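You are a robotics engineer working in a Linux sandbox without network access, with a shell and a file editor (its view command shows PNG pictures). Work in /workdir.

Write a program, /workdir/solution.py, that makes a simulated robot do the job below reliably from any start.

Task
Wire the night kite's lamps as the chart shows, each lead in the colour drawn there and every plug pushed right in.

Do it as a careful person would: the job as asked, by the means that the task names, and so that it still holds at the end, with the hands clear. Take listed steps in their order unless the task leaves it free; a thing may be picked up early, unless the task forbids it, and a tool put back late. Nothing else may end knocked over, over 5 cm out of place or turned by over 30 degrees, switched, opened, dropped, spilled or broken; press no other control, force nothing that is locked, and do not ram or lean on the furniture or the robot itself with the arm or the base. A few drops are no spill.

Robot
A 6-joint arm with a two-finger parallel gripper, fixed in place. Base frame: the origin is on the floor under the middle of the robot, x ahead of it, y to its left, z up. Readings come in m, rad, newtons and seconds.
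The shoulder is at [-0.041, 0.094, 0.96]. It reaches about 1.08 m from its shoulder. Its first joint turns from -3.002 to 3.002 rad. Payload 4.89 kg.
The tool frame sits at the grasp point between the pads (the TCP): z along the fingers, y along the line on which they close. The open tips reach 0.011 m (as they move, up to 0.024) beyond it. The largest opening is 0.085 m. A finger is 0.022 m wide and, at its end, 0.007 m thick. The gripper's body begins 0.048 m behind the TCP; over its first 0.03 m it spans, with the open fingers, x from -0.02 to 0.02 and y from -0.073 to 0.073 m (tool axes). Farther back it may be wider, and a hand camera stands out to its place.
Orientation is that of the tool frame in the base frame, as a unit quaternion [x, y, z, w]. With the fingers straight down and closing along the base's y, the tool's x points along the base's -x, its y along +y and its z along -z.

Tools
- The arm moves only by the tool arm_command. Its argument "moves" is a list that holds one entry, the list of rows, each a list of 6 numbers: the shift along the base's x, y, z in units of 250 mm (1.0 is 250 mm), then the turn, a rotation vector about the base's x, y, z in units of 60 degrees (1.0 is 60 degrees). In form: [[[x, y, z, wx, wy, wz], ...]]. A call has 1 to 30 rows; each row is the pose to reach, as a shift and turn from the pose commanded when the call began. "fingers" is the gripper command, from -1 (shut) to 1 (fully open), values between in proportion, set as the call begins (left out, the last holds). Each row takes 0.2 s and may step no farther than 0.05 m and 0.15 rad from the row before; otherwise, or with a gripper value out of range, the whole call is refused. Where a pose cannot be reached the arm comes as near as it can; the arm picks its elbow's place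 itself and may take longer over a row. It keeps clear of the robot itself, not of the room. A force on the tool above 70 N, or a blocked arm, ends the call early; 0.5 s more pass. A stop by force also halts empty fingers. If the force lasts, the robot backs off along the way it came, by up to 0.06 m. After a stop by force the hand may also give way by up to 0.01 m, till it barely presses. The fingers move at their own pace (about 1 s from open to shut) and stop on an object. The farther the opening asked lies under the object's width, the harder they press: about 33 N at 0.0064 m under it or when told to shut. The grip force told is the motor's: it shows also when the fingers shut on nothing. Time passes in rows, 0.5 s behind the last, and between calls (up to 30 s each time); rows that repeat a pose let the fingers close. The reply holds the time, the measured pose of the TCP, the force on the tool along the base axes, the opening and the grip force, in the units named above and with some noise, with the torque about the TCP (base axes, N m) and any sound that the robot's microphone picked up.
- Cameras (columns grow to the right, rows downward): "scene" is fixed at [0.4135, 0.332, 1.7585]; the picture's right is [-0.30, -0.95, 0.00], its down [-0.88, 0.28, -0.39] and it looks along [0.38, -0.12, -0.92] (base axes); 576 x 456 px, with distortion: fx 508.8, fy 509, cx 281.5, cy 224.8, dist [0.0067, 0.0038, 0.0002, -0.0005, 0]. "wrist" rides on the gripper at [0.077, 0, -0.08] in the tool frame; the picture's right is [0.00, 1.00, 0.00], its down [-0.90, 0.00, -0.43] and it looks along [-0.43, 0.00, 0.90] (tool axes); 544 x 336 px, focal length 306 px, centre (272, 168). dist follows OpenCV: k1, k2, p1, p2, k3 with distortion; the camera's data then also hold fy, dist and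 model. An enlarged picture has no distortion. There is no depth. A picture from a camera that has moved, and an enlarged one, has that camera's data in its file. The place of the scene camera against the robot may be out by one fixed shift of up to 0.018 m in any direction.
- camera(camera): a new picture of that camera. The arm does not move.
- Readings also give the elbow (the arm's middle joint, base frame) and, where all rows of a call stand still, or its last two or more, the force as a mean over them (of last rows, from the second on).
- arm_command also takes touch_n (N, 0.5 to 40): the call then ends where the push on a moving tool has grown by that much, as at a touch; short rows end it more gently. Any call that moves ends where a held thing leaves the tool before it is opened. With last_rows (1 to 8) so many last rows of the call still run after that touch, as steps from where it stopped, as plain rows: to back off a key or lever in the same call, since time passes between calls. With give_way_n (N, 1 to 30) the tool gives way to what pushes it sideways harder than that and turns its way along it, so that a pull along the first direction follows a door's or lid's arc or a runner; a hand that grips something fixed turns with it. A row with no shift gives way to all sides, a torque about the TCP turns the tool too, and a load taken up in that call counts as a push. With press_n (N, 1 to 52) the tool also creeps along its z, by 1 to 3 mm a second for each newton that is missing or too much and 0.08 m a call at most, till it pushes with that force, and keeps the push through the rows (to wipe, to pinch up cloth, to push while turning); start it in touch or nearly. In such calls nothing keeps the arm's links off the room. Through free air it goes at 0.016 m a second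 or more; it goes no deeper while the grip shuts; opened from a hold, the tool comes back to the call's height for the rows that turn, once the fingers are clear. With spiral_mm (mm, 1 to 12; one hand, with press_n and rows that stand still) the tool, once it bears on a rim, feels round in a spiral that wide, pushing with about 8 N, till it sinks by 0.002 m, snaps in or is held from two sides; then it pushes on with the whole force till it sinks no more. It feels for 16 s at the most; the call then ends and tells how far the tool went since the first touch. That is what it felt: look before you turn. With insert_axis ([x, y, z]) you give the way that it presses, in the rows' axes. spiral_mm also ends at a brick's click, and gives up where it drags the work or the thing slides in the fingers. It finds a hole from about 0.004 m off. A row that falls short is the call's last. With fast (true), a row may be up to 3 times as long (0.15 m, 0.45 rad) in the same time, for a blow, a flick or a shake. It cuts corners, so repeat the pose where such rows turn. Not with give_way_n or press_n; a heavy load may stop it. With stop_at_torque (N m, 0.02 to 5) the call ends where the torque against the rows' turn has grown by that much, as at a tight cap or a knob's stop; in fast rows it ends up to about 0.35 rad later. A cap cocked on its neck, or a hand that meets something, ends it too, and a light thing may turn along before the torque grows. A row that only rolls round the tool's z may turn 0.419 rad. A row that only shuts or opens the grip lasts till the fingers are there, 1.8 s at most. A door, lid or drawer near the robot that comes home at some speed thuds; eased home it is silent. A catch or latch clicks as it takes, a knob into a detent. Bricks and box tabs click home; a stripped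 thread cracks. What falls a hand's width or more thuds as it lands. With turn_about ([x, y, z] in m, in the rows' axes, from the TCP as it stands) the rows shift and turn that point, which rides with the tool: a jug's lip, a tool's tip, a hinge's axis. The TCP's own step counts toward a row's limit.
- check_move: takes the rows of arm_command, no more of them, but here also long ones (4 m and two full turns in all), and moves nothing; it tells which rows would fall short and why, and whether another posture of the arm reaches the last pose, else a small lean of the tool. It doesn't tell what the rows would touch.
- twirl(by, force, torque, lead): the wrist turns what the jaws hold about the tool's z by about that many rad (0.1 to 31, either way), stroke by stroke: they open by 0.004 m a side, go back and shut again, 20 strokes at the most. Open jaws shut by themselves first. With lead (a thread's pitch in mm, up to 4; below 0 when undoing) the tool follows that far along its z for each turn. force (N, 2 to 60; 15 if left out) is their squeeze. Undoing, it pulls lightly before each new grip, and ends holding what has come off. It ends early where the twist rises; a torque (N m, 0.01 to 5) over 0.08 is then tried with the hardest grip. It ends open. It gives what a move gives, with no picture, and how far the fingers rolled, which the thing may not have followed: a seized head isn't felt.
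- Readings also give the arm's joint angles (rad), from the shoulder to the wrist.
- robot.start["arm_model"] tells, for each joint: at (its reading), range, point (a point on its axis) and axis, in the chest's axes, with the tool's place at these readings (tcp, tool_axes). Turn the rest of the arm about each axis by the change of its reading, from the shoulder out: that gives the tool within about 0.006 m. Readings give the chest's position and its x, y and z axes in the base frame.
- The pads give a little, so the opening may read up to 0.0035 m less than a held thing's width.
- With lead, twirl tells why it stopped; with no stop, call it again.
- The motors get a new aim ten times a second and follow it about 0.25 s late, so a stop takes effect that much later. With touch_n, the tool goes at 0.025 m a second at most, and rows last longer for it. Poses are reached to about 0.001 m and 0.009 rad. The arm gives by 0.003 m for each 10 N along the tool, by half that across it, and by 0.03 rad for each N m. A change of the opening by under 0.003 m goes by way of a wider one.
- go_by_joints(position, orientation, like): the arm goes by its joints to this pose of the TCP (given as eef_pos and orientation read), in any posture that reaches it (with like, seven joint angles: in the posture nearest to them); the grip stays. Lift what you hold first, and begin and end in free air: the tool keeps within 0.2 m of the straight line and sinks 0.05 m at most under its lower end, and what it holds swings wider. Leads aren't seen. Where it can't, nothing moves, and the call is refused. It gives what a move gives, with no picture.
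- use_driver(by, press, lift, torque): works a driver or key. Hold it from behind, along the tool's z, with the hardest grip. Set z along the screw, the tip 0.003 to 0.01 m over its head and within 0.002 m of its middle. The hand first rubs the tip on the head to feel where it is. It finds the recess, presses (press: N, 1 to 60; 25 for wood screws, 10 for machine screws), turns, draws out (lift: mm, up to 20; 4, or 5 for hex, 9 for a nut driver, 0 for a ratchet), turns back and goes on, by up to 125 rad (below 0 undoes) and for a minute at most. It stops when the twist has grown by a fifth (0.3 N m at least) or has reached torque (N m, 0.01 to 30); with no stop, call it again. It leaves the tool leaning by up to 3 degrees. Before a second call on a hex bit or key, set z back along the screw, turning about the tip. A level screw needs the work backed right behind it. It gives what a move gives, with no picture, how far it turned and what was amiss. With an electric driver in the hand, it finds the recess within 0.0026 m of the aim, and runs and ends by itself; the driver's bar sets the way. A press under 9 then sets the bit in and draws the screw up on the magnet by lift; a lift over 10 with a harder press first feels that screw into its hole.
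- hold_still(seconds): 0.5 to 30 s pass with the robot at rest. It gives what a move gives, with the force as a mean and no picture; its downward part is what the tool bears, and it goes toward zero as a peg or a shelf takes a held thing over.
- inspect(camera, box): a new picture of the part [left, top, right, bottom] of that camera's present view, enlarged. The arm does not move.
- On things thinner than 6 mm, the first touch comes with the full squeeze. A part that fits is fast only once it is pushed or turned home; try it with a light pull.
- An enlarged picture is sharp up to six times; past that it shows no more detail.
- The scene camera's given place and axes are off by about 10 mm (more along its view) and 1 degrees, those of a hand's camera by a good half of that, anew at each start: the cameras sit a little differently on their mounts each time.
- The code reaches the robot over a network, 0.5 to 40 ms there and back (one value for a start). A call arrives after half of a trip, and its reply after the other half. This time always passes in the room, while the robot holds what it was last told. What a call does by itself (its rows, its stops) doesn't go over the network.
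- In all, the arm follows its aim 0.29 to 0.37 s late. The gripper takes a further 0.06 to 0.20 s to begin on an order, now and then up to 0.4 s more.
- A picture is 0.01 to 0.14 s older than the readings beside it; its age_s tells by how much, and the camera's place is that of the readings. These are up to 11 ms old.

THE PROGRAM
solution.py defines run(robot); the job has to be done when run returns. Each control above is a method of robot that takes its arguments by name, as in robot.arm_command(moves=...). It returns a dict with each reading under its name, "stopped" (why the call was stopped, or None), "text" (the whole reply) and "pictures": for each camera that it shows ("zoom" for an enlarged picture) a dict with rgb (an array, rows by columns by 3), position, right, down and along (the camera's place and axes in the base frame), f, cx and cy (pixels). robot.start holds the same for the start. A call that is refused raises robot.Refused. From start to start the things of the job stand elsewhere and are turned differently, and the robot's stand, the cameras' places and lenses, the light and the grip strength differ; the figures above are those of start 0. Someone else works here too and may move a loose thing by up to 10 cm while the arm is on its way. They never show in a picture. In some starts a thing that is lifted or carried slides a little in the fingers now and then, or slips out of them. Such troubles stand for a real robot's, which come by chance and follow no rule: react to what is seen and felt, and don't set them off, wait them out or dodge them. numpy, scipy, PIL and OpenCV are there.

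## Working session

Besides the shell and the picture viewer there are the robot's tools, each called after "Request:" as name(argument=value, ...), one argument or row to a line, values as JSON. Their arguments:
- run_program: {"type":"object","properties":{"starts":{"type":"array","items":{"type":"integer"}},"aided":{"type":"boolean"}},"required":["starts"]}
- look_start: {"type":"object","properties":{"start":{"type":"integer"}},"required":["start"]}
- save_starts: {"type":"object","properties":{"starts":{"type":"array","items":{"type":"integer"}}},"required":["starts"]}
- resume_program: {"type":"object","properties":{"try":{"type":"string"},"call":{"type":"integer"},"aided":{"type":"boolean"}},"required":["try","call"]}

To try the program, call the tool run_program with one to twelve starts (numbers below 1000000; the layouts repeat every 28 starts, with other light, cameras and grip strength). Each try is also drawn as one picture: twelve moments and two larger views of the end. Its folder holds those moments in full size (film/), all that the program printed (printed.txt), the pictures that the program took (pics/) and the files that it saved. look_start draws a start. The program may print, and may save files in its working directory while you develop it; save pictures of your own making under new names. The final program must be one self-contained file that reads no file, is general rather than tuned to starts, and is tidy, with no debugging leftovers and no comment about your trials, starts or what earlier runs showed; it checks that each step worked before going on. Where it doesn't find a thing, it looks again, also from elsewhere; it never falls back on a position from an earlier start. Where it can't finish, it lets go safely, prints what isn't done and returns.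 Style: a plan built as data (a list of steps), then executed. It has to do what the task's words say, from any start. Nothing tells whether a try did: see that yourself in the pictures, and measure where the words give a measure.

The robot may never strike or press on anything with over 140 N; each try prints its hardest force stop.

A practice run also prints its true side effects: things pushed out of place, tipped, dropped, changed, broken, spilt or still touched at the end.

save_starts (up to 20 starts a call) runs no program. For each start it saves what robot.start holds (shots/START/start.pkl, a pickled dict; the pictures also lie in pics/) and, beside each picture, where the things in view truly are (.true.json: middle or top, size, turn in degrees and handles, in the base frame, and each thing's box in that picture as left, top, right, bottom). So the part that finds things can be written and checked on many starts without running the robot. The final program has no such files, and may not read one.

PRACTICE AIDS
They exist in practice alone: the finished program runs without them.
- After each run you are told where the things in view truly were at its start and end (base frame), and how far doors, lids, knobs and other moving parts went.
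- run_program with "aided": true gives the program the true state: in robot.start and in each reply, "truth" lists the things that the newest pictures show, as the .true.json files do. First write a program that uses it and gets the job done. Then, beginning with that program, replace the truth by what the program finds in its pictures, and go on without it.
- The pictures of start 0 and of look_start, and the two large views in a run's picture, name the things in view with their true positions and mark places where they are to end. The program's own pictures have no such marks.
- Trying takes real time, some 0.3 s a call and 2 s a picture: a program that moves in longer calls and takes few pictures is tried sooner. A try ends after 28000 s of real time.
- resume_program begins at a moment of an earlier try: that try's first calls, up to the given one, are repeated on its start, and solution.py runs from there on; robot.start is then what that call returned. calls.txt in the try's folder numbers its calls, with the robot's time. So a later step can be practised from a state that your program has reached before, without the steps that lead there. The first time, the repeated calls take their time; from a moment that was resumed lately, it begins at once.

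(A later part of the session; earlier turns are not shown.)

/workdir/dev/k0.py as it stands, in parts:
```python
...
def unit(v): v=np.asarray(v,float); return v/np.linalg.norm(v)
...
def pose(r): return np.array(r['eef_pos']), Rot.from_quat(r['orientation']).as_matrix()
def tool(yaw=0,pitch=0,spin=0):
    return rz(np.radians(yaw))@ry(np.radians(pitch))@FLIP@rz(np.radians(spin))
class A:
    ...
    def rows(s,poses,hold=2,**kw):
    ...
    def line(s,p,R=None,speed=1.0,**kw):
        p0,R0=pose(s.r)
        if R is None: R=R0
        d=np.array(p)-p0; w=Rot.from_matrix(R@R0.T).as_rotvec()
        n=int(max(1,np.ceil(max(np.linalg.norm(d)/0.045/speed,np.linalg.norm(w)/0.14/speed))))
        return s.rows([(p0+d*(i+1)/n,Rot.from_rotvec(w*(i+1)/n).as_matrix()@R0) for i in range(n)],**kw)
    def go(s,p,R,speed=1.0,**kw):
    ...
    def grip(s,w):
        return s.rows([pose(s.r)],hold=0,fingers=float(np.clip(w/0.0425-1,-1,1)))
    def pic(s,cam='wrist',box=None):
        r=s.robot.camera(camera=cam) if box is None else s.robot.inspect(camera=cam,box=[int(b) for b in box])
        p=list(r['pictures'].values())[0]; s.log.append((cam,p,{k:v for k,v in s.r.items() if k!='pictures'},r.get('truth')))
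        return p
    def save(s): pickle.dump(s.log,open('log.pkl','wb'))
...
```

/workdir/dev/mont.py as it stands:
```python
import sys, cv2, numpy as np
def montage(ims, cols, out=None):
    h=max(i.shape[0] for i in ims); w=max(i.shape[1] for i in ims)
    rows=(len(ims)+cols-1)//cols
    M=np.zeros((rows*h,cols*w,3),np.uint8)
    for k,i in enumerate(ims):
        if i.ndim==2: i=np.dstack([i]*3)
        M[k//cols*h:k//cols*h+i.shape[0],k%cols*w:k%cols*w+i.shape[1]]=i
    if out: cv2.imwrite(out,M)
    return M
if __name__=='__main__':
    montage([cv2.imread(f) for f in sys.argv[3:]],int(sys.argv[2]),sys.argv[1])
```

Request:
run_program(
  starts=[0],
  aided=true,
)

```text
start 0: the program ran to its end; ended at 37 s after 22 calls; force stops 0; side effects: none; picture: runs/005_start0/film.png
truly, at the start (base frame, m): red lead middle [0.894, 0.061, 0.742]; red plug middle [0.875, 0.13, 0.746], turned 138.0 degrees; red plug middle [0.917, 0.129, 0.746], turned 75.0 degrees; yellow lead middle [0.754, 0.607, 0.742]; yellow plug middle [0.769, 0.544, 0.746], turned 19.0 degrees; yellow plug middle [0.81, 0.551, 0.746], turned -178.0 degrees; white lead middle [0.739, -0.027, 0.742]; white plug middle [0.686, 0.032, 0.746], turned -169.0 degrees; white plug middle [0.724, 0.05, 0.746], turned 67.0 degrees; white lead middle [0.858, 0.628, 0.742]; white plug middle [0.883, 0.553, 0.746], turned 73.0 degrees; white plug middle [0.918, 0.576, 0.746], turned -162.0 degrees; green lead middle [0.819, 0.006, 0.742]; green plug middle [0.81, 0.072, 0.746], turned 150.0 degrees; green plug middle [0.851, 0.064, 0.746], turned 14.0 degrees; green lead middle [0.745, 0.717, 0.742]
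truly, at the end (base frame, m): red lead middle [0.894, 0.061, 0.742]; red plug middle [0.875, 0.13, 0.746], turned 138.0 degrees; red plug middle [0.917, 0.129, 0.746], turned 75.0 degrees; yellow lead middle [0.754, 0.607, 0.742]; yellow plug middle [0.769, 0.544, 0.746], turned 19.0 degrees; yellow plug middle [0.81, 0.551, 0.746], turned -178.0 degrees; white lead middle [0.739, -0.027, 0.742]; white plug middle [0.686, 0.032, 0.746], turned -169.0 degrees; white plug middle [0.724, 0.05, 0.746], turned 67.0 degrees; white lead middle [0.858, 0.628, 0.742]; white plug middle [0.883, 0.553, 0.746], turned 73.0 degrees; white plug middle [0.918, 0.576, 0.746], turned -162.0 degrees; green lead middle [0.819, 0.006, 0.742]; green plug middle [0.81, 0.072, 0.746], turned 150.0 degrees; green plug middle [0.851, 0.064, 0.746], turned 14.0 degrees; green lead middle [0.745, 0.717, 0.742]
] 0.005 None F [-0.4, -0.7, -0.1] w 0.085 0.1 t 15.2 wall 1.7 {'mean force': [-0.09, 0.25, -0.08]}
  fk err [-0.0002  0.0004 -0.0001] [-0.0005 -0.0005  0.0007  0.0012  0.0003 -0.0001]
go [0.7287 0.3271 0.8555] 9 {} err [-1.5657 -0.3971  0.3449] 0.004 None F [0.0, 0.2, 0.7] w 0.085 0.0 t 17.7 wall 0.8 {'mean force': [-0.12, -0.19, 0.06]}
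  fk err [0.0003 0.0002 0.0003] [ 0.0002  0.0005 -0.0008 -0.0025  0.001   0.0023]
go [0.7329 0.2787 0.8555] 16 {} err [ 1.3971  0.2343 -0.4551] 0.008 None F [-0.4, -0.2, 0.3] w 0.085 0.2 t 21.7 wall 1.2 {'mean force': [0.0, -0.02, 0.07]}
  fk err [-0.0004  0.0001 -0.    ] [-0.0003  0.0004 -0.0001  0.0015 -0.0004  0.0011]
go [0.7695 0.305  0.8418] 12 {} err [-0.8182  0.2    -0.0611] 0.006 None F [-0.3, 0.5, 1.2] w 0.085 0.1 t 24.8 wall 1.0 {'mean force': [0.07, 0.11, 0.09]}
  fk err [ 0.0001 -0.0003  0.0004] [ 0.0005  0.0008 -0.0005 -0.0002  0.0003  0.0003]
go [0.66 0.3  0.85] 15 {'fingers': -0.7} err [-0.1  0.   0.8] 0.004 None F [0.1, -0.3, 0.2] w 0.0124 0.0 t 28.6 wall 1.3 {'mean force': [-0.11, -0.17, 0.06]}
go [0.72 0.   0.85] 15 {} err [ 0.3 -0.2 -0.8] 0.002 None F [0.2, -0.4, -0.8] w 0.0124 0.1 t 32.4 wall 1.2 {'mean force': [0.28, -0.25, 0.2]}
go [ 0.68 -0.05  0.78] 5 {} err [-1.3 -1.3  0.1] 0.003 None F [-0.3, 1.0, -0.4] w 0.0124 0.0 t 34.1 wall 0.6 {'mean force': [-0.22, -0.52, -0.51]}
go [ 0.68 -0.05  0.75] 3 {'touch_n': 3} err [-0.1 -0.5 14.4] 0.002 stopped in row 1: the force on the tool changed by as much as was asked; the commanded pose now lies on the row's line, as far along as the tool got F [0.1, -0.9, 0.9] w 0.0124 0.0 t 35.8 wall 0.8 {'stopped in row 1': "the force on the tool changed by as much as was asked; the commanded pose now lies on the row's line, as far along as the tool got"}
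time: 35.8
eef_pos: [0.6799, -0.0505, 0.7644]
orientation: [-0.001, 1.0, 0.0, 0.0]
contact_force: [0.1, -0.9, 0.9]
wrist_torque: [0.0, 0.01, 0.0]
gripper_width: 0.0124
grip_force: 0.0
joint angles: [-0.298, 0.632, 0.0, 1.798, 2.429, 1.571, -0.3]
elbow: [0.3025, -0.0677, 1.3019]
joints allow a turn about the tool's z of: [3.316, -2.618]
chest position: [-0.0, -0.0001, 0.96]
chest axes: [[1.0, 0.0, 0.0], [0.0, 1.0, 0.0], [0.0, 0.0, 1.0]]
stopped in row 1: the force on the tool changed by as much as was asked; the commanded pose now lies on the row's line, as far along as the tool got
go [ 0.68 -0.05  0.8 ] 3 {} err [-1.2  0.7 -1. ] 0.003 None F [0.3, 0.1, -0.7] w 0.0124 0.0 t 37.0 wall 0.5 {'mean force': [-0.7, 0.01, 0.18]}
```

```bash
cd /workdir; P=runs/005_start0/pics; ls $P runs/005_start0; python3 dev/mont.py v/a.png 3 $(ls $P/*.png | grep -v 000_)
```

```text
runs/005_start0:
calls.txt
film
film.png
log.pkl
pics
printed.txt
solution.py

runs/005_start0/pics:
000_scene.json
000_scene.png
000_wrist.json
000_wrist.png
002_wrist.json
002_wrist.png
005_wrist.json
005_wrist.png
007_wrist.json
007_wrist.png
010_wrist.json
010_wrist.png
012_wrist.json
012_wrist.png
015_wrist.json
015_wrist.png
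017_wrist.json
017_wrist.png
020_wrist.json
020_wrist.png
021_scene.json
021_scene.png
022_zoom.json
022_zoom.png
```

View /workdir/v/a.png

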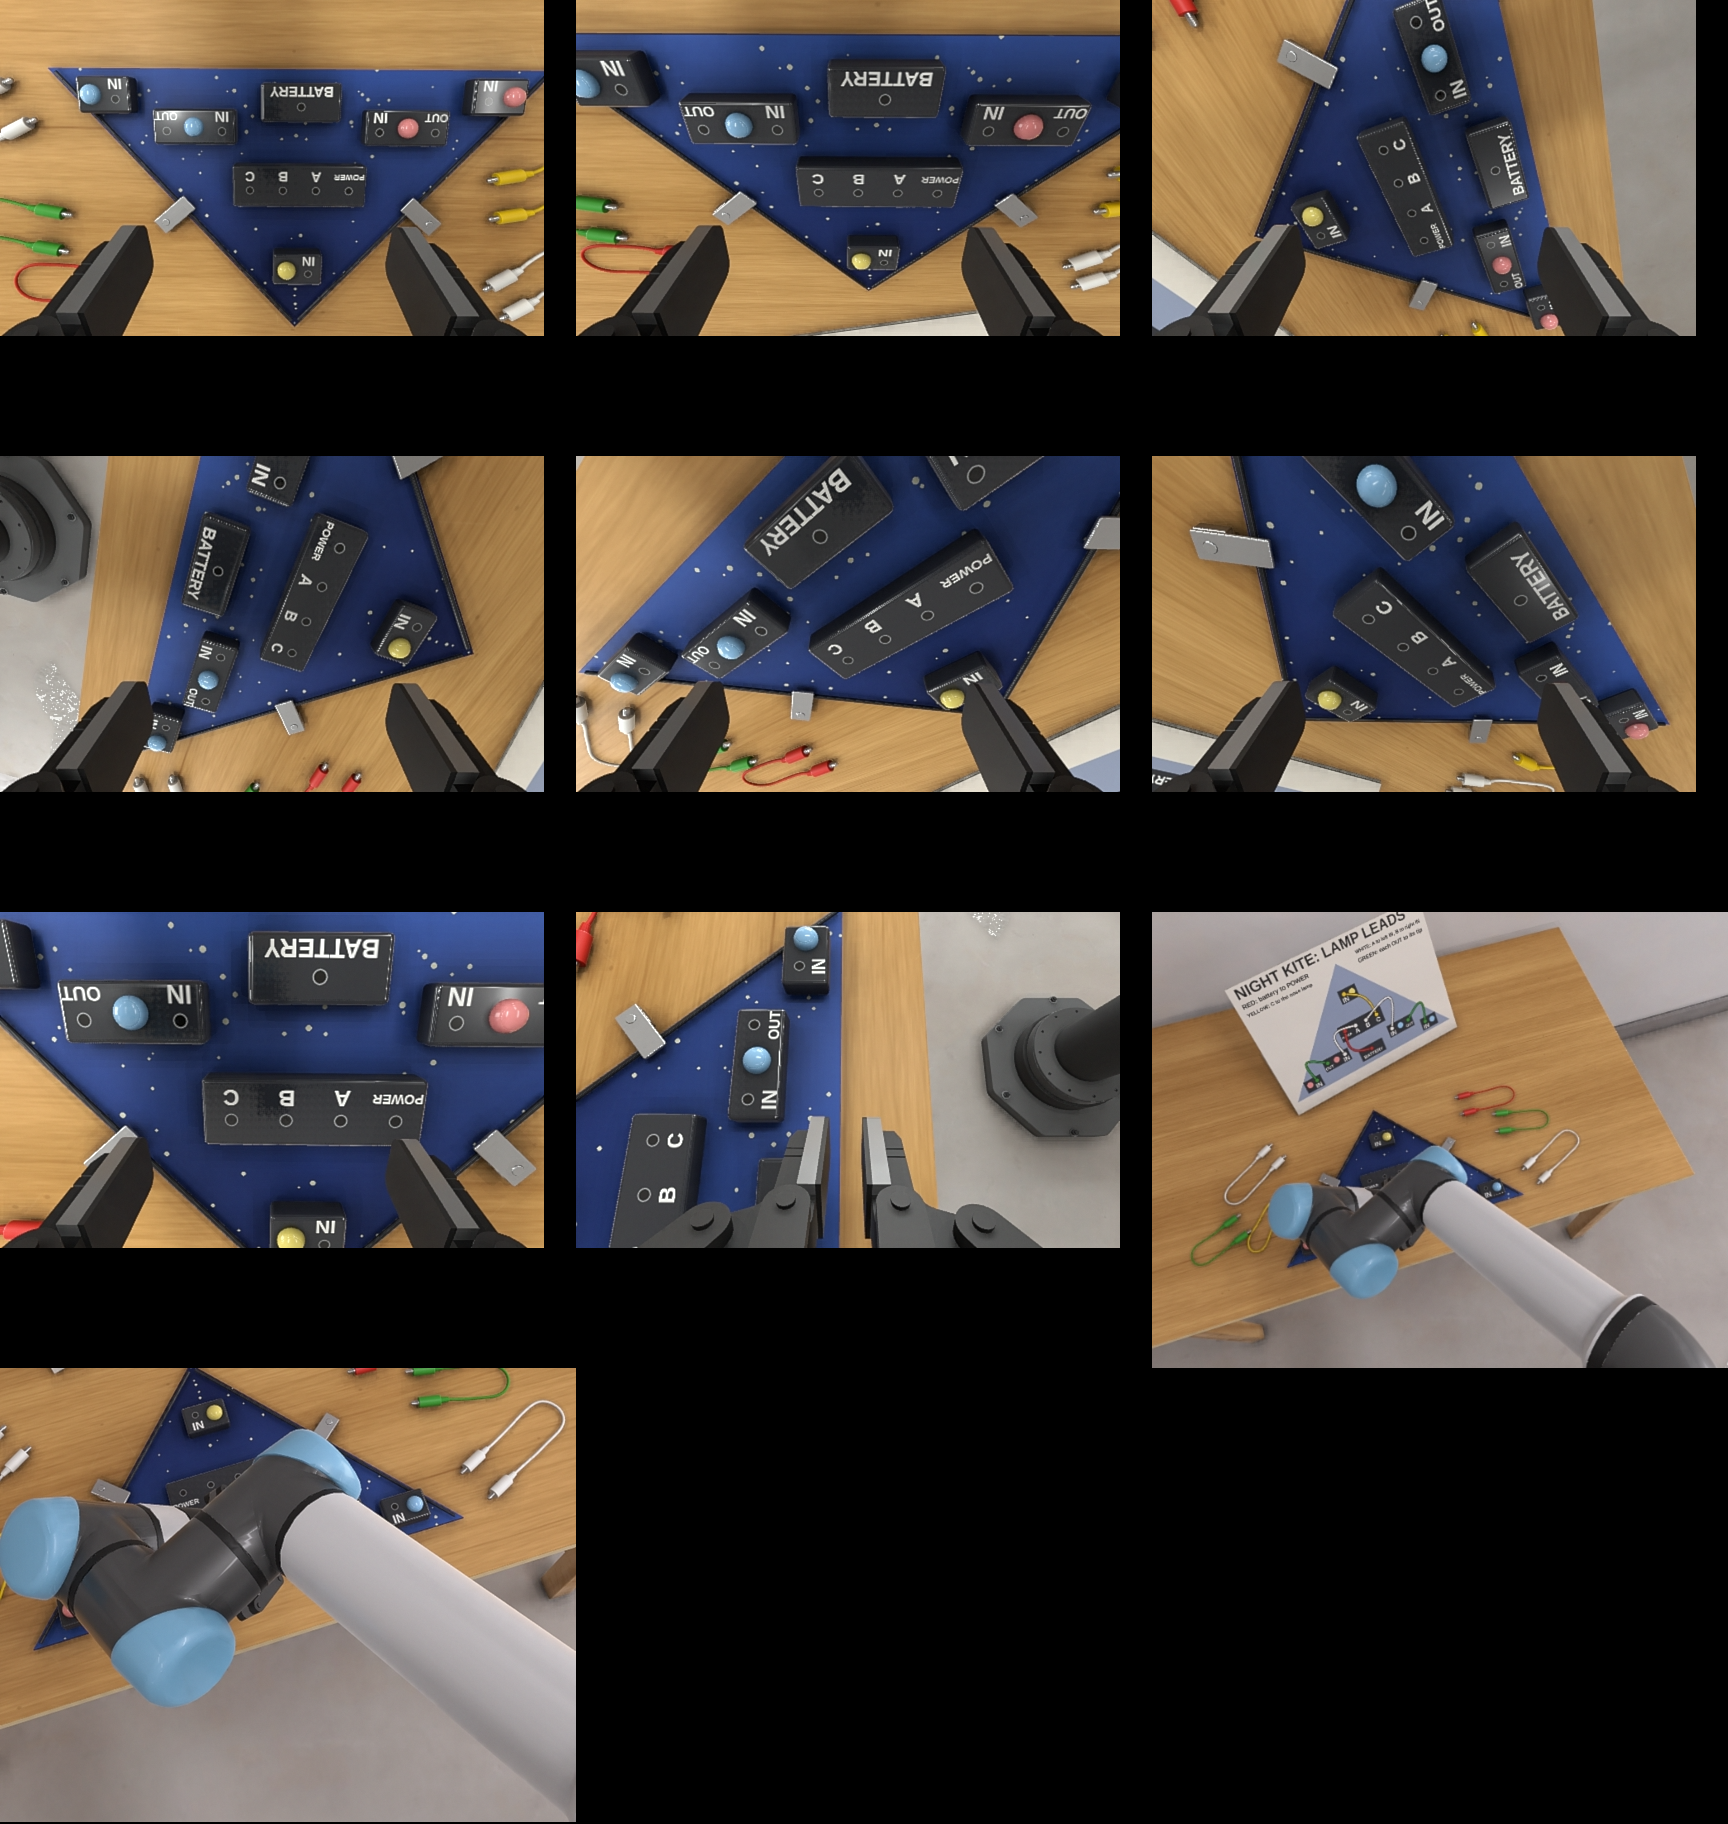

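```bash
cd /workdir; cat > dev/ba0.py <<'E'
import sys; sys.path.insert(0,'dev')
from k0 import *
from scipy.optimize import least_squares
L=pickle.load(open('runs/005_start0/log.pkl','rb'))
W=[l for l in L if l[0]=='wrist']
for l in W:
    p,R=pose(l[2]); w=l[1]; print(R.T@(w['position']-p),R.T@w['right'],R.T@w['along'])
def cam(w,he):
    R=np.array([w['right'],w['down'],w['along']]).T
    U,_,V=np.linalg.svd(R); R=U@V
    return w['position']+R@he[:3],R@Rot.from_rotvec(he[3:6]).as_matrix()
def proj(w,he,P):
    c,R=cam(w,he); X=(P-c)@R; f=w['f']*(1+(he[6] if len(he)>6 else 0))
    return X[...,:2]/X[...,2:]*f+[w['cx'],w['cy']]
def back(w,he,uv,z):
    c,R=cam(w,he); d=R@np.r_[(np.array(uv)-[w['cx'],w['cy']])/w['f'],1]; return c+d*(z-c[2])/d[2]
names=['RT','RO','RI','BAT','LI','LO','LT','C','B','A','POW','NOSE']
uv=[(115,99),(166,130),(222,131),(301,107),(381,132),(436,132),(488,102),(250,189),(283,190),(316,191),(349,191),(308,274)]
he=np.zeros(6)
P=np.array([back(W[0][1],he,u,0.762) for u in uv])
def ring(w,he,p,rad):
    s=0.00025; n=int((rad+0.006)/s); g=np.arange(-n,n+1)*s
    X=p+np.dstack([*np.meshgrid(g,g),np.zeros((len(g),len(g)))])
    m=proj(w,he,X).astype(np.float32)
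    if m.min()<0 or m[...,0].max()>543 or m[...,1].max()>335: return None
    G=cv2.remap(w['rgb'].astype(np.float32).mean(2),m[...,0],m[...,1],cv2.INTER_CUBIC)
    t=np.arange(-24,25)*s; r=np.hypot(*np.meshgrid(t,t)); T=np.exp(-((r-0.0035)/0.0008)**2).astype(np.float32)
    S=cv2.matchTemplate(G,T,cv2.TM_CCOEFF_NORMED); _,mx,_,(i,j)=cv2.minMaxLoc(S)
    if mx<0.55 or not(0<i<S.shape[1]-1 and 0<j<S.shape[0]-1): return None
    di=(S[j,i-1]-S[j,i+1])/2/(S[j,i-1]+S[j,i+1]-2*mx); dj=(S[j-1,i]-S[j+1,i])/2/(S[j-1,i]+S[j+1,i]-2*mx)
    return proj(w,he,p+[(i+di+24-n)*s,(j+dj+24-n)*s,0]),mx
for it,rad in enumerate([0.012,0.005,0.002,0.002]):
    obs=[]
    for k,l in enumerate(W):
        for j,p in enumerate(P):
            o=ring(l[1],he,p,rad)
            if o: obs.append((k,j,o[0],o[1]))
    def res(x):
        he=x[:nh]; Q=x[nh:].reshape(-1,3)
        return np.r_[np.concatenate([proj(W[k][1],he,Q[j])-u for k,j,u,_ in obs]),(Q-P).ravel()*1]
    nh=6 if it<3 else 7
    if it==3: he=np.r_[he,0]
    r=least_squares(res,np.r_[he,P.ravel()],loss='soft_l1',f_scale=0.3,x_scale=0.001); he=r.x[:nh]; P=r.x[nh:].reshape(-1,3)
    print(len(obs),'he',he,'rms',np.sqrt(np.mean(r.fun[:2*len(obs)]**2)),np.median(abs(r.fun[:2*len(obs)])),'scores',np.percentile([o[3] for o in obs],[0,10,50]))
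    if it==2: he6,P6=he.copy(),P.copy()
e=r.fun[:2*len(obs)].reshape(-1,2)
for k in range(len(W)): 
    m=np.array([o[0]==k for o in obs]); print(k,m.sum(),e[m].mean(0),e[m].std(0))
P=P6
for n,p in zip(names,P): print(n,p)
o=P[7:11].mean(0); ey=unit(P[6]-P[0]); ey[2]=0; ex=np.cross(ey,[0,0,1]); K=np.array([ex,ey,[0,0,1]])
print(o,ey)
for n,p in zip(names,P): print(n,K@(p-o)*1000)
pickle.dump((he6,P6,o,K),open('dev/cal0.pkl','wb'))
# rectified views
ims=[]
for z in (P[:,2].mean(),0.742):
    s=0.0004; gx=np.arange(0.17,-0.14,-s); gy=np.arange(0.24,-0.24,-s)
    Y,X=np.meshgrid(gy,gx); Q=o+X[...,None]*ex+Y[...,None]*ey; Q[...,2]=z
    m=proj(W[0][1],he6,Q).astype(np.float32); im=cv2.remap(W[0][1]['rgb'][...,::-1].copy(),m[...,0],m[...,1],cv2.INTER_CUBIC)
    for v in np.arange(-0.24,0.24,0.02):
        c=int(round((0.24-v)/s)); im[::4,min(c,im.shape[1]-1)]=255; cv2.putText(im,'%d'%round(v*1000),(c-12,12),0,0.4,(0,0,0))
    for v in np.arange(-0.12,0.17,0.02):
        c=int(round((0.17-v)/s)); im[c,::4]=255; cv2.putText(im,'%d'%round(v*1000),(0,c),0,0.4,(0,0,0))
    ims.append(im)
cv2.imwrite('v/a.png',np.vstack(ims))
E
python3 dev/ba0.py
```

```text
[ 0.0778  0.0008 -0.0792] [ 0.0013  1.     -0.0006] [-0.4295  0.0011  0.9031]
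[ 0.078   0.0004 -0.0797] [ 0.0005  1.     -0.0017] [-0.4291  0.0017  0.9032]
[ 0.0764  0.0011 -0.0794] [-0.0003  0.9999 -0.0009] [-0.4315  0.0008  0.9021]
[ 0.0776 -0.0004 -0.0797] [0.0007 1.     0.0014] [-0.4284 -0.001   0.9036]
[ 0.078  -0.0001 -0.0795] [ 0.0014  1.     -0.0014] [-0.4295  0.0019  0.9031]
[ 0.0774  0.0011 -0.0797] [ 0.0004  1.     -0.0006] [-0.4288  0.0007  0.9034]
[ 0.0776  0.0007 -0.0793] [ 0.0004  1.     -0.0007] [-0.4303  0.0007  0.9027]
[ 0.0762  0.0009 -0.0798] [ 0.0002  1.     -0.0002] [-0.4307  0.0003  0.9025]
72 he [ 0.0017  0.0022  0.0056 -0.0009 -0.006  -0.0062] rms 0.15558024161545983 0.10176395997201837 scores [0.5807 0.8401 0.8907]
73 he [ 0.0017  0.0023  0.0056 -0.0009 -0.006  -0.0061] rms 0.15462178553327138 0.09603165529260593 scores [0.5504 0.8649 0.9116]
73 he [ 0.0017  0.0022  0.0056 -0.001  -0.006  -0.0066] rms 0.15702788983593371 0.09011409032237339 scores [0.8125 0.8665 0.9113]
74 he [ 0.0017  0.0022  0.0055 -0.0009 -0.0059 -0.0064  0.0004] rms 0.15808548812559065 0.09938785134627892 scores [0.5552 0.8626 0.9116]
0 12 [-0.1161  0.1236] [0.0739 0.0685]
1 11 [0.2413 0.2069] [0.0753 0.0476]
2 11 [-0.0655 -0.2977] [0.0627 0.0684]
3 10 [ 0.0211 -0.0439] [0.0438 0.0555]
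4 8 [-0.2113 -0.0566] [0.0953 0.0664]
5 9 [0.0714 0.0749] [0.0715 0.0533]
6 8 [ 0.0298 -0.106 ] [0.0604 0.0457]
7 5 [0.0147 0.0506] [0.0608 0.0415]
RT [0.6942 0.1584 0.7614]
RO [0.7231 0.2047 0.7617]
RI [0.7231 0.2566 0.7614]
BAT [0.7    0.3307 0.7614]
LI [0.7229 0.4047 0.7616]
LO [0.7227 0.4566 0.7618]
LT [0.6938 0.5043 0.761 ]
C [0.7801 0.2827 0.7614]
B [0.7801 0.3147 0.7614]
A [0.7801 0.3468 0.7614]
POW [0.78   0.3788 0.7615]
NOSE [0.8682 0.3418 0.7613]
[0.7801 0.3308 0.7614] [-0.0009  1.      0.    ]
RT [ -86.0777 -172.2583   -0.0465]
RO [ -57.1197 -126.0108    0.2278]
RI [-57.0913 -74.1169   0.0143]
BAT [-80.0946  -0.0149   0.0136]
LI [-57.1189  74.0266   0.1677]
LO [-57.2368 125.8987   0.3487]
LT [-86.0777 173.6112  -0.4722]
C [ -0.0075 -48.0764  -0.031 ]
B [  0.0265 -16.0184  -0.0347]
A [ 0.0018 16.0297  0.0079]
POW [-0.0208 48.0651  0.0578]
NOSE [88.1287 10.9796 -0.1002]
```

View /workdir/v/a.png

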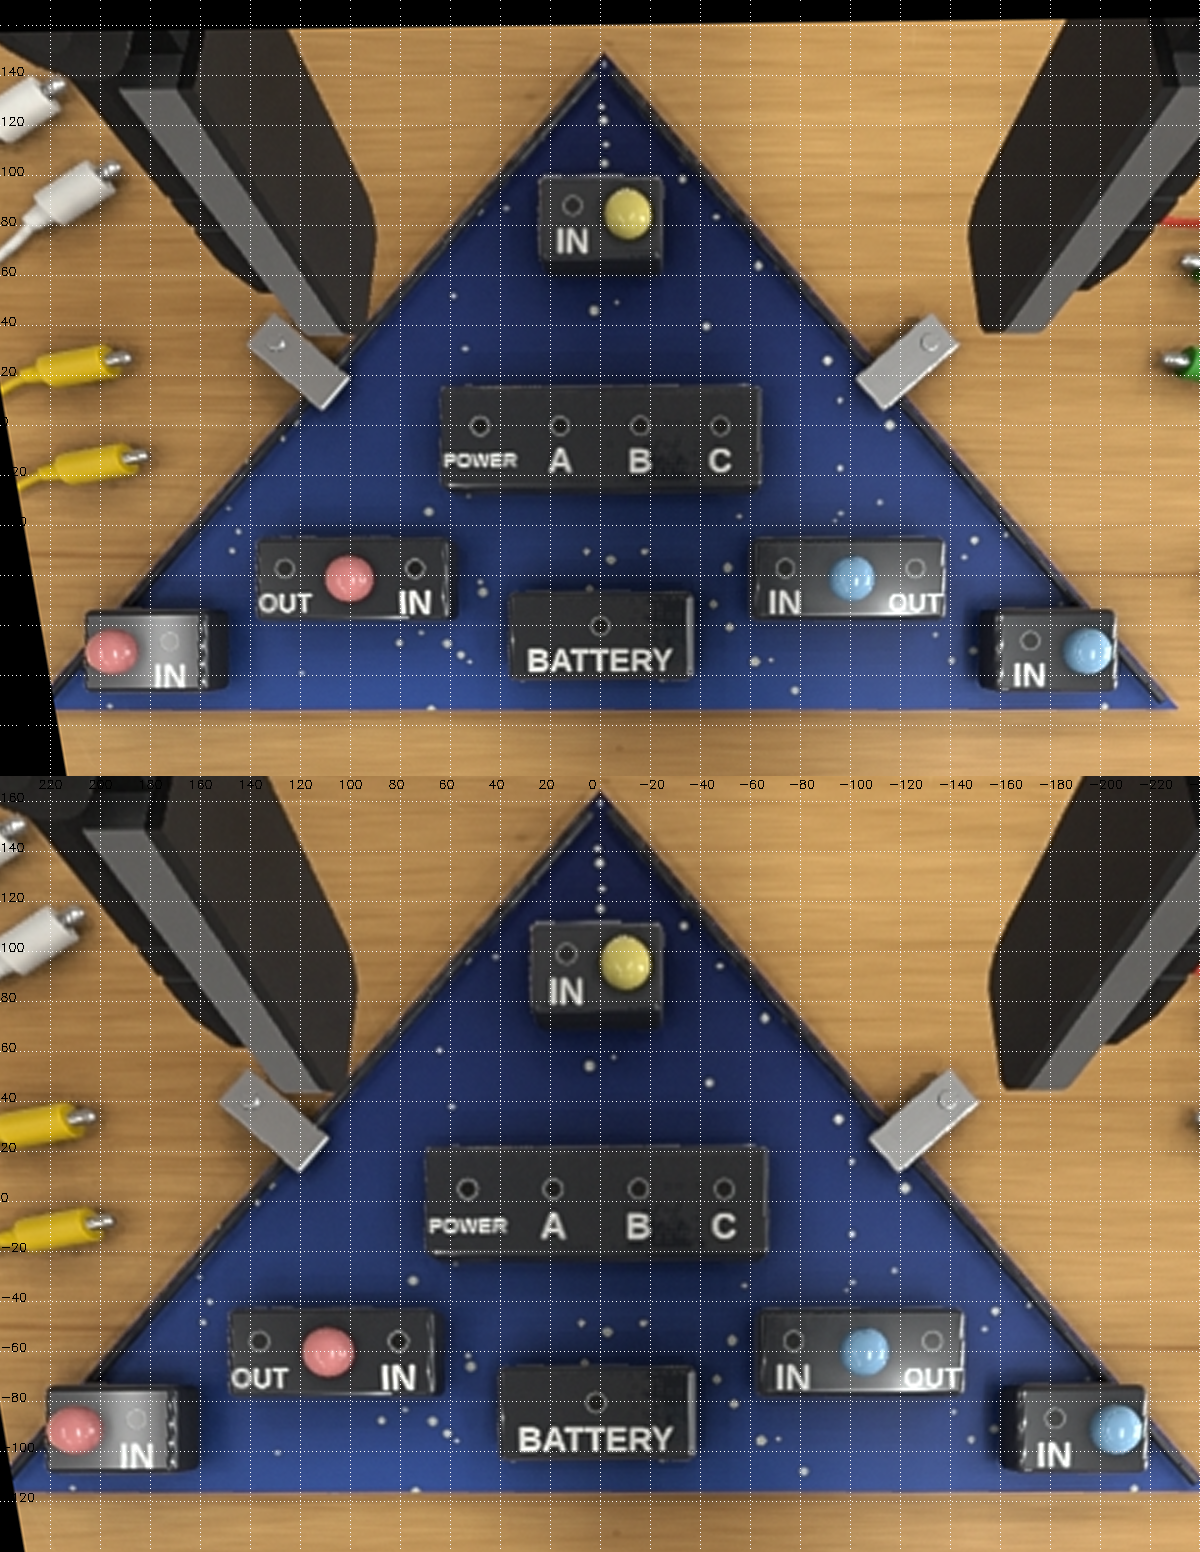

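```bash
cd /workdir; sed -e "s/^def cam(w,he):/for l in W:\n    p,R=pose(l[2]); w=l[1]; w['position']=p+R@[0.0773,0,-0.0795]; w['right']=R[:,1]; w['along']=R@unit([-0.43,0,0.903]); w['down']=np.cross(w['along'],w['right'])\ndef cam(w,he):/" -e "s/dev\/cal0.pkl/dev\/cal0b.pkl/" dev/ba0.py > dev/ba0b.py; python3 dev/ba0b.py | sed -n 9,32p; grep -E "^go|fk" runs/005_start0/printed.txt | cut -c1-120
```

```text
72 he [ 0.0016  0.0032  0.0055 -0.0003 -0.0056 -0.0032] rms 0.1809800374322473 0.09246550041925872 scores [0.5803 0.8406 0.8898]
72 he [ 0.0016  0.0032  0.0055 -0.0001 -0.0055 -0.0029] rms 0.1772604488972234 0.09576180761273179 scores [0.8113 0.8722 0.915 ]
73 he [ 0.0016  0.0032  0.0055 -0.0001 -0.0055 -0.0029] rms 0.17624576916376453 0.09262486027651562 scores [0.814  0.8726 0.9133]
73 he [ 0.0016  0.0032  0.0056 -0.0001 -0.0055 -0.0029 -0.0008] rms 0.17610620944516692 0.09141447291735005 scores [0.8146 0.8726 0.9133]
0 11 [ 0.1253 -0.1449] [0.0632 0.0467]
1 11 [ 0.0489 -0.0214] [0.0971 0.0543]
2 11 [-0.0619  0.2313] [0.108 0.105]
3 10 [-0.1431  0.0449] [0.0723 0.0504]
4 8 [0.132  0.1263] [0.0996 0.0517]
5 9 [-0.069  -0.4342] [0.052  0.2296]
6 8 [-0.0013  0.0592] [0.0373 0.0527]
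7 5 [-0.0199 -0.0222] [0.0413 0.0712]
RT [0.6948 0.1581 0.7623]
RO [0.7238 0.204  0.7623]
RI [0.7239 0.256  0.7626]
BAT [0.7012 0.33   0.7625]
LI [0.7244 0.4037 0.7628]
LO [0.7245 0.4556 0.7627]
LT [0.6956 0.4985 0.765 ]
C [0.7809 0.2818 0.7626]
B [0.781  0.3137 0.7625]
A [0.7811 0.3457 0.7625]
POW [0.7812 0.3777 0.7625]
NOSE [0.8691 0.3404 0.7625]
go [0.7548 0.305  0.9582] 16 {} err [ 0.4072 -1.6     0.9926] 0.004 None F [0.9, -0.2, -0.7] w 0.085 0.0 t 3.9 wall 1.3 
  fk err [-0.0003 -0.0004 -0.0001] [ 0.0002  0.0003 -0.0007  0.0007 -0.0008 -0.0008]
go [0.7059 0.305  0.8907] 8 {} err [-0.2624  0.8    -0.1726] 0.003 None F [0.3, 1.0, 0.2] w 0.085 0.0 t 6.3 wall 0.8 {'m
  fk err [-0.0006  0.0006 -0.0003] [-0.0009  0.0001 -0.0008 -0.      0.0005  0.0011]
go [0.7433 0.2728 0.9153] 14 {} err [ 0.4313  0.8315 -1.08  ] 0.003 None F [0.2, 0.1, 0.6] w 0.085 0.0 t 9.8 wall 1.2 {'
  fk err [0.0003 0.     0.0006] [ 0.0003  0.0008  0.     -0.0009  0.0008 -0.0003]
go [0.7433 0.3372 0.9153] 23 {} err [0.1313 0.0685 0.42  ] 0.005 None F [-0.4, -0.7, -0.1] w 0.085 0.1 t 15.2 wall 1.7 {
  fk err [-0.0002  0.0004 -0.0001] [-0.0005 -0.0005  0.0007  0.0012  0.0003 -0.0001]
go [0.7287 0.3271 0.8555] 9 {} err [-1.5657 -0.3971  0.3449] 0.004 None F [0.0, 0.2, 0.7] w 0.085 0.0 t 17.7 wall 0.8 {'
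  fk err [0.0003 0.0002 0.0003] [ 0.0002  0.0005 -0.0008 -0.0025  0.001   0.0023]
go [0.7329 0.2787 0.8555] 16 {} err [ 1.3971  0.2343 -0.4551] 0.008 None F [-0.4, -0.2, 0.3] w 0.085 0.2 t 21.7 wall 1.2
  fk err [-0.0004  0.0001 -0.    ] [-0.0003  0.0004 -0.0001  0.0015 -0.0004  0.0011]
go [0.7695 0.305  0.8418] 12 {} err [-0.8182  0.2    -0.0611] 0.006 None F [-0.3, 0.5, 1.2] w 0.085 0.1 t 24.8 wall 1.0 
  fk err [ 0.0001 -0.0003  0.0004] [ 0.0005  0.0008 -0.0005 -0.0002  0.0003  0.0003]
go [0.66 0.3  0.85] 15 {'fingers': -0.7} err [-0.1  0.   0.8] 0.004 None F [0.1, -0.3, 0.2] w 0.0124 0.0 t 28.6 wall 1.3
go [0.72 0.   0.85] 15 {} err [ 0.3 -0.2 -0.8] 0.002 None F [0.2, -0.4, -0.8] w 0.0124 0.1 t 32.4 wall 1.2 {'mean force'
go [ 0.68 -0.05  0.78] 5 {} err [-1.3 -1.3  0.1] 0.003 None F [-0.3, 1.0, -0.4] w 0.0124 0.0 t 34.1 wall 0.6 {'mean forc
go [ 0.68 -0.05  0.75] 3 {'touch_n': 3} err [-0.1 -0.5 14.4] 0.002 stopped in row 1: the force on the tool changed by as
go [ 0.68 -0.05  0.8 ] 3 {} err [-1.2  0.7 -1. ] 0.003 None F [0.3, 0.1, -0.7] w 0.0124 0.0 t 37.0 wall 0.5 {'mean force
```

```bash
cd /workdir
cat >> dev/k0.py <<'E'
def grasp_R(a,phi,s=1):
    a=unit(a); up=unit(np.array([0,0,1.])-a*a[2]); phi=np.radians(phi)
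    z=np.cos(phi)*a-np.sin(phi)*up; x=s*(np.sin(phi)*a+np.cos(phi)*up)
    return np.array([x,np.cross(z,x),z]).T
def exact(s,p,R,**kw):
    s.line(p,R,**kw)
    for i in range(3):
        p1,R1=pose(s.r)
        if np.linalg.norm(p1-p)<0.0004: break
        s.rows([(np.array(p),R)],hold=1)
A.exact=exact
def scene_at(s,p,half=60):
    w=s.robot.start['pictures']['scene']; d=np.array(p)-w['position']; u=w['cx']+w['f']*(d@w['right'])/(d@w['along']); v=w['cy']+w['f']*(d@w['down'])/(d@w['along'])
    return s.pic('scene',[max(0,u-half*1.26),max(0,v-half),min(576,u+half*1.26),min(456,v+half)])
A.scene_at=scene_at
E
cat dev/k0.py > solution.py; cat >> solution.py <<'E'
def run(robot):
    a=A(robot)
    c=np.array([0.7245,0.0495,0.7465]); ax=unit([-0.009,0.019,0])
    phi=45
    R=grasp_R(ax,phi); corner=np.array([-0.011,0,0.0244])
    p=c-0.004*ax+[0,0,-0.0055]-R@corner
    a.go(p+[0,0,0.15],R,fingers=0.03/0.0425-1)
    a.line(p+[0,0,0.03],R); a.pic()
    a.exact(p+[0,0,0.003],R)
    a.exact(p,R); a.pic(); a.scene_at(p,90)
    a.grip(0); a.pic('wrist',[182,170,362,282])
    a.line(p+[0,0,0.06],R); a.pic(); a.scene_at(p,90)
    a.line(p+[0,0,0.25],R); a.pic(); a.scene_at(p+[0,0,0.2],100)
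    R2=tool(90,-phi)
    a.go(p+[0,0,0.25],R2); a.pic(); a.scene_at(p+[0,0,0.2],100)
    R2=tool(0,-phi)
    a.go(p+[0,0,0.25],R2); a.pic(); a.scene_at(p+[0,0,0.2],100); a.pic('wrist',[182,150,362,262])
    a.save()
E
```

```text
(no output)
```

Request:
run_program(
  starts=[0],
  aided=true,
)

```text
start 0: the program ran to its end; ended at 29 s after 27 calls; force stops 0; side effects: night white lead b is still touched; picture: runs/006_start0/film.png
truly, at the start (base frame, m): red lead middle [0.894, 0.061, 0.742]; red plug middle [0.875, 0.13, 0.746], turned 138.0 degrees; red plug middle [0.917, 0.129, 0.746], turned 75.0 degrees; yellow lead middle [0.754, 0.607, 0.742]; yellow plug middle [0.769, 0.544, 0.746], turned 19.0 degrees; yellow plug middle [0.81, 0.551, 0.746], turned -178.0 degrees; white lead middle [0.739, -0.027, 0.742]; white plug middle [0.686, 0.032, 0.746], turned -169.0 degrees; white plug middle [0.724, 0.05, 0.746], turned 67.0 degrees; white lead middle [0.858, 0.628, 0.742]; white plug middle [0.883, 0.553, 0.746], turned 73.0 degrees; white plug middle [0.918, 0.576, 0.746], turned -162.0 degrees; green lead middle [0.819, 0.006, 0.742]; green plug middle [0.81, 0.072, 0.746], turned 150.0 degrees; green plug middle [0.851, 0.064, 0.746], turned 14.0 degrees; green lead middle [0.745, 0.717, 0.742]
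truly, at the end (base frame, m): red lead middle [0.894, 0.061, 0.742]; red plug middle [0.875, 0.13, 0.746], turned 138.0 degrees; red plug middle [0.917, 0.129, 0.746], turned 75.0 degrees; yellow lead middle [0.754, 0.607, 0.742]; yellow plug middle [0.769, 0.544, 0.746], turned 19.0 degrees; yellow plug middle [0.81, 0.551, 0.746], turned -178.0 degrees; white lead middle [0.779, 0.026, 0.948]; white plug middle [0.773, 0.03, 0.818], turned 85.0 degrees; white plug middle [0.749, 0.038, 1.001], turned 0.0 degrees; white lead middle [0.858, 0.628, 0.742]; white plug middle [0.883, 0.553, 0.746], turned 73.0 degrees; white plug middle [0.918, 0.576, 0.746], turned -162.0 degrees; green lead middle [0.819, 0.006, 0.742]; green plug middle [0.81, 0.072, 0.746], turned 150.0 degrees; green plug middle [0.851, 0.064, 0.746], turned 14.0 degrees; green lead middle [0.745, 0.717, 0.742]
go [0.7303 0.0373 0.916 ] 16 {'fingers': -0.2941176470588236} err [ 0.1314 -0.3219  0.7684] 0.005 None F [0.9, -0.2, -0.7] w 0.0304 0.1 t 4.0 wall 1.4 {'mean force': [0.74, -0.15, 0.45]}
go [0.7303 0.0373 0.796 ] 5 {} err [-0.1686  0.2781 -1.7316] 0.006 None F [-0.1, -0.5, 1.0] w 0.0304 0.1 t 5.7 wall 0.7 {'mean force': [0.12, -0.1, -0.63]}
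go [0.7303 0.0373 0.769 ] 3 {} err [ 0.4314  0.1781 -1.5316] 0.004 None F [-0.6, -0.3, 0.3] w 0.0304 0.0 t 7.0 wall 0.6 {'mean force': [0.35, 0.01, -0.28]}
go [0.7303 0.0373 0.769 ] 2 {} err [0.5314 0.1781 0.5684] 0.004 None F [0.1, 0.2, 0.3] w 0.0304 0.1 t 8.1 wall 0.5 {}
go [0.7303 0.0373 0.769 ] 2 {} err [-0.7686 -0.5219  0.4684] 0.008 None F [-0.1, -0.4, 0.7] w 0.0304 0.0 t 9.2 wall 0.5 {}
go [0.7303 0.0373 0.769 ] 2 {} err [0.8314 0.3781 0.4684] 0.011 None F [0.2, 0.1, 0.2] w 0.0304 0.1 t 10.3 wall 0.5 {}
go [0.7303 0.0373 0.766 ] 3 {} err [-0.6686 -0.2219  0.9684] 0.004 None F [-0.1, 0.3, 0.5] w 0.0304 0.0 t 11.6 wall 0.5 {'mean force': [-0.15, 0.17, -0.04]}
go [0.7303 0.0373 0.766 ] 2 {} err [ 0.5314 -0.4219 -0.2316] 0.005 None F [0.1, -0.2, 0.2] w 0.0304 0.2 t 12.7 wall 0.7 {}
go [0.7303 0.0373 0.766 ] 2 {} err [-0.0686  0.2781 -0.2316] 0.005 None F [-0.3, 0.6, -0.6] w 0.0304 0.1 t 13.8 wall 0.5 {}
go [0.7302 0.0376 0.7658] 1 {'fingers': -1.0} err [-0.2 -0.1  0. ] 0.006 None F [-0.3, -0.1, 0.8] w 0.0128 32.6 t 15.2 wall 0.8 {'mean force': [-0.13, -0.16, 0.08]}
go [0.7303 0.0373 0.826 ] 4 {} err [1.7314 0.5781 0.5684] 0.005 None F [-0.1, 0.2, -0.3] w 0.0128 32.2 t 16.7 wall 1.3 {'mean force': [-0.47, 0.22, 0.17]}
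go [0.7303 0.0373 1.016 ] 7 {} err [-0.8686 -1.8219 -1.3316] 0.002 None F [-0.2, -0.7, -0.6] w 0.0128 32.6 t 18.9 wall 1.9 {'mean force': [-0.28, 0.26, 1.0]}
go [0.7303 0.0373 1.016 ] 24 {} err [-1.6686  1.1781  1.1684] 0.004 None F [0.3, -1.0, 0.1] w 0.0128 32.6 t 24.5 wall 5.0 {'mean force': [0.07, 0.01, -0.16]}
go [0.7303 0.0373 1.016 ] 17 {} err [-0.4686  0.6781 -0.6316] 0.006 None F [-0.4, -0.6, 0.1] w 0.0128 33.1 t 28.8 wall 3.6 {'mean force': [0.0, -0.14, 0.13]}
```

```bash
cd /workdir; P=runs/006_start0/pics; python3 dev/mont.py v/a.png 4 $(ls $P/*.png | grep -v 000_)
```

```text
(no output)
```

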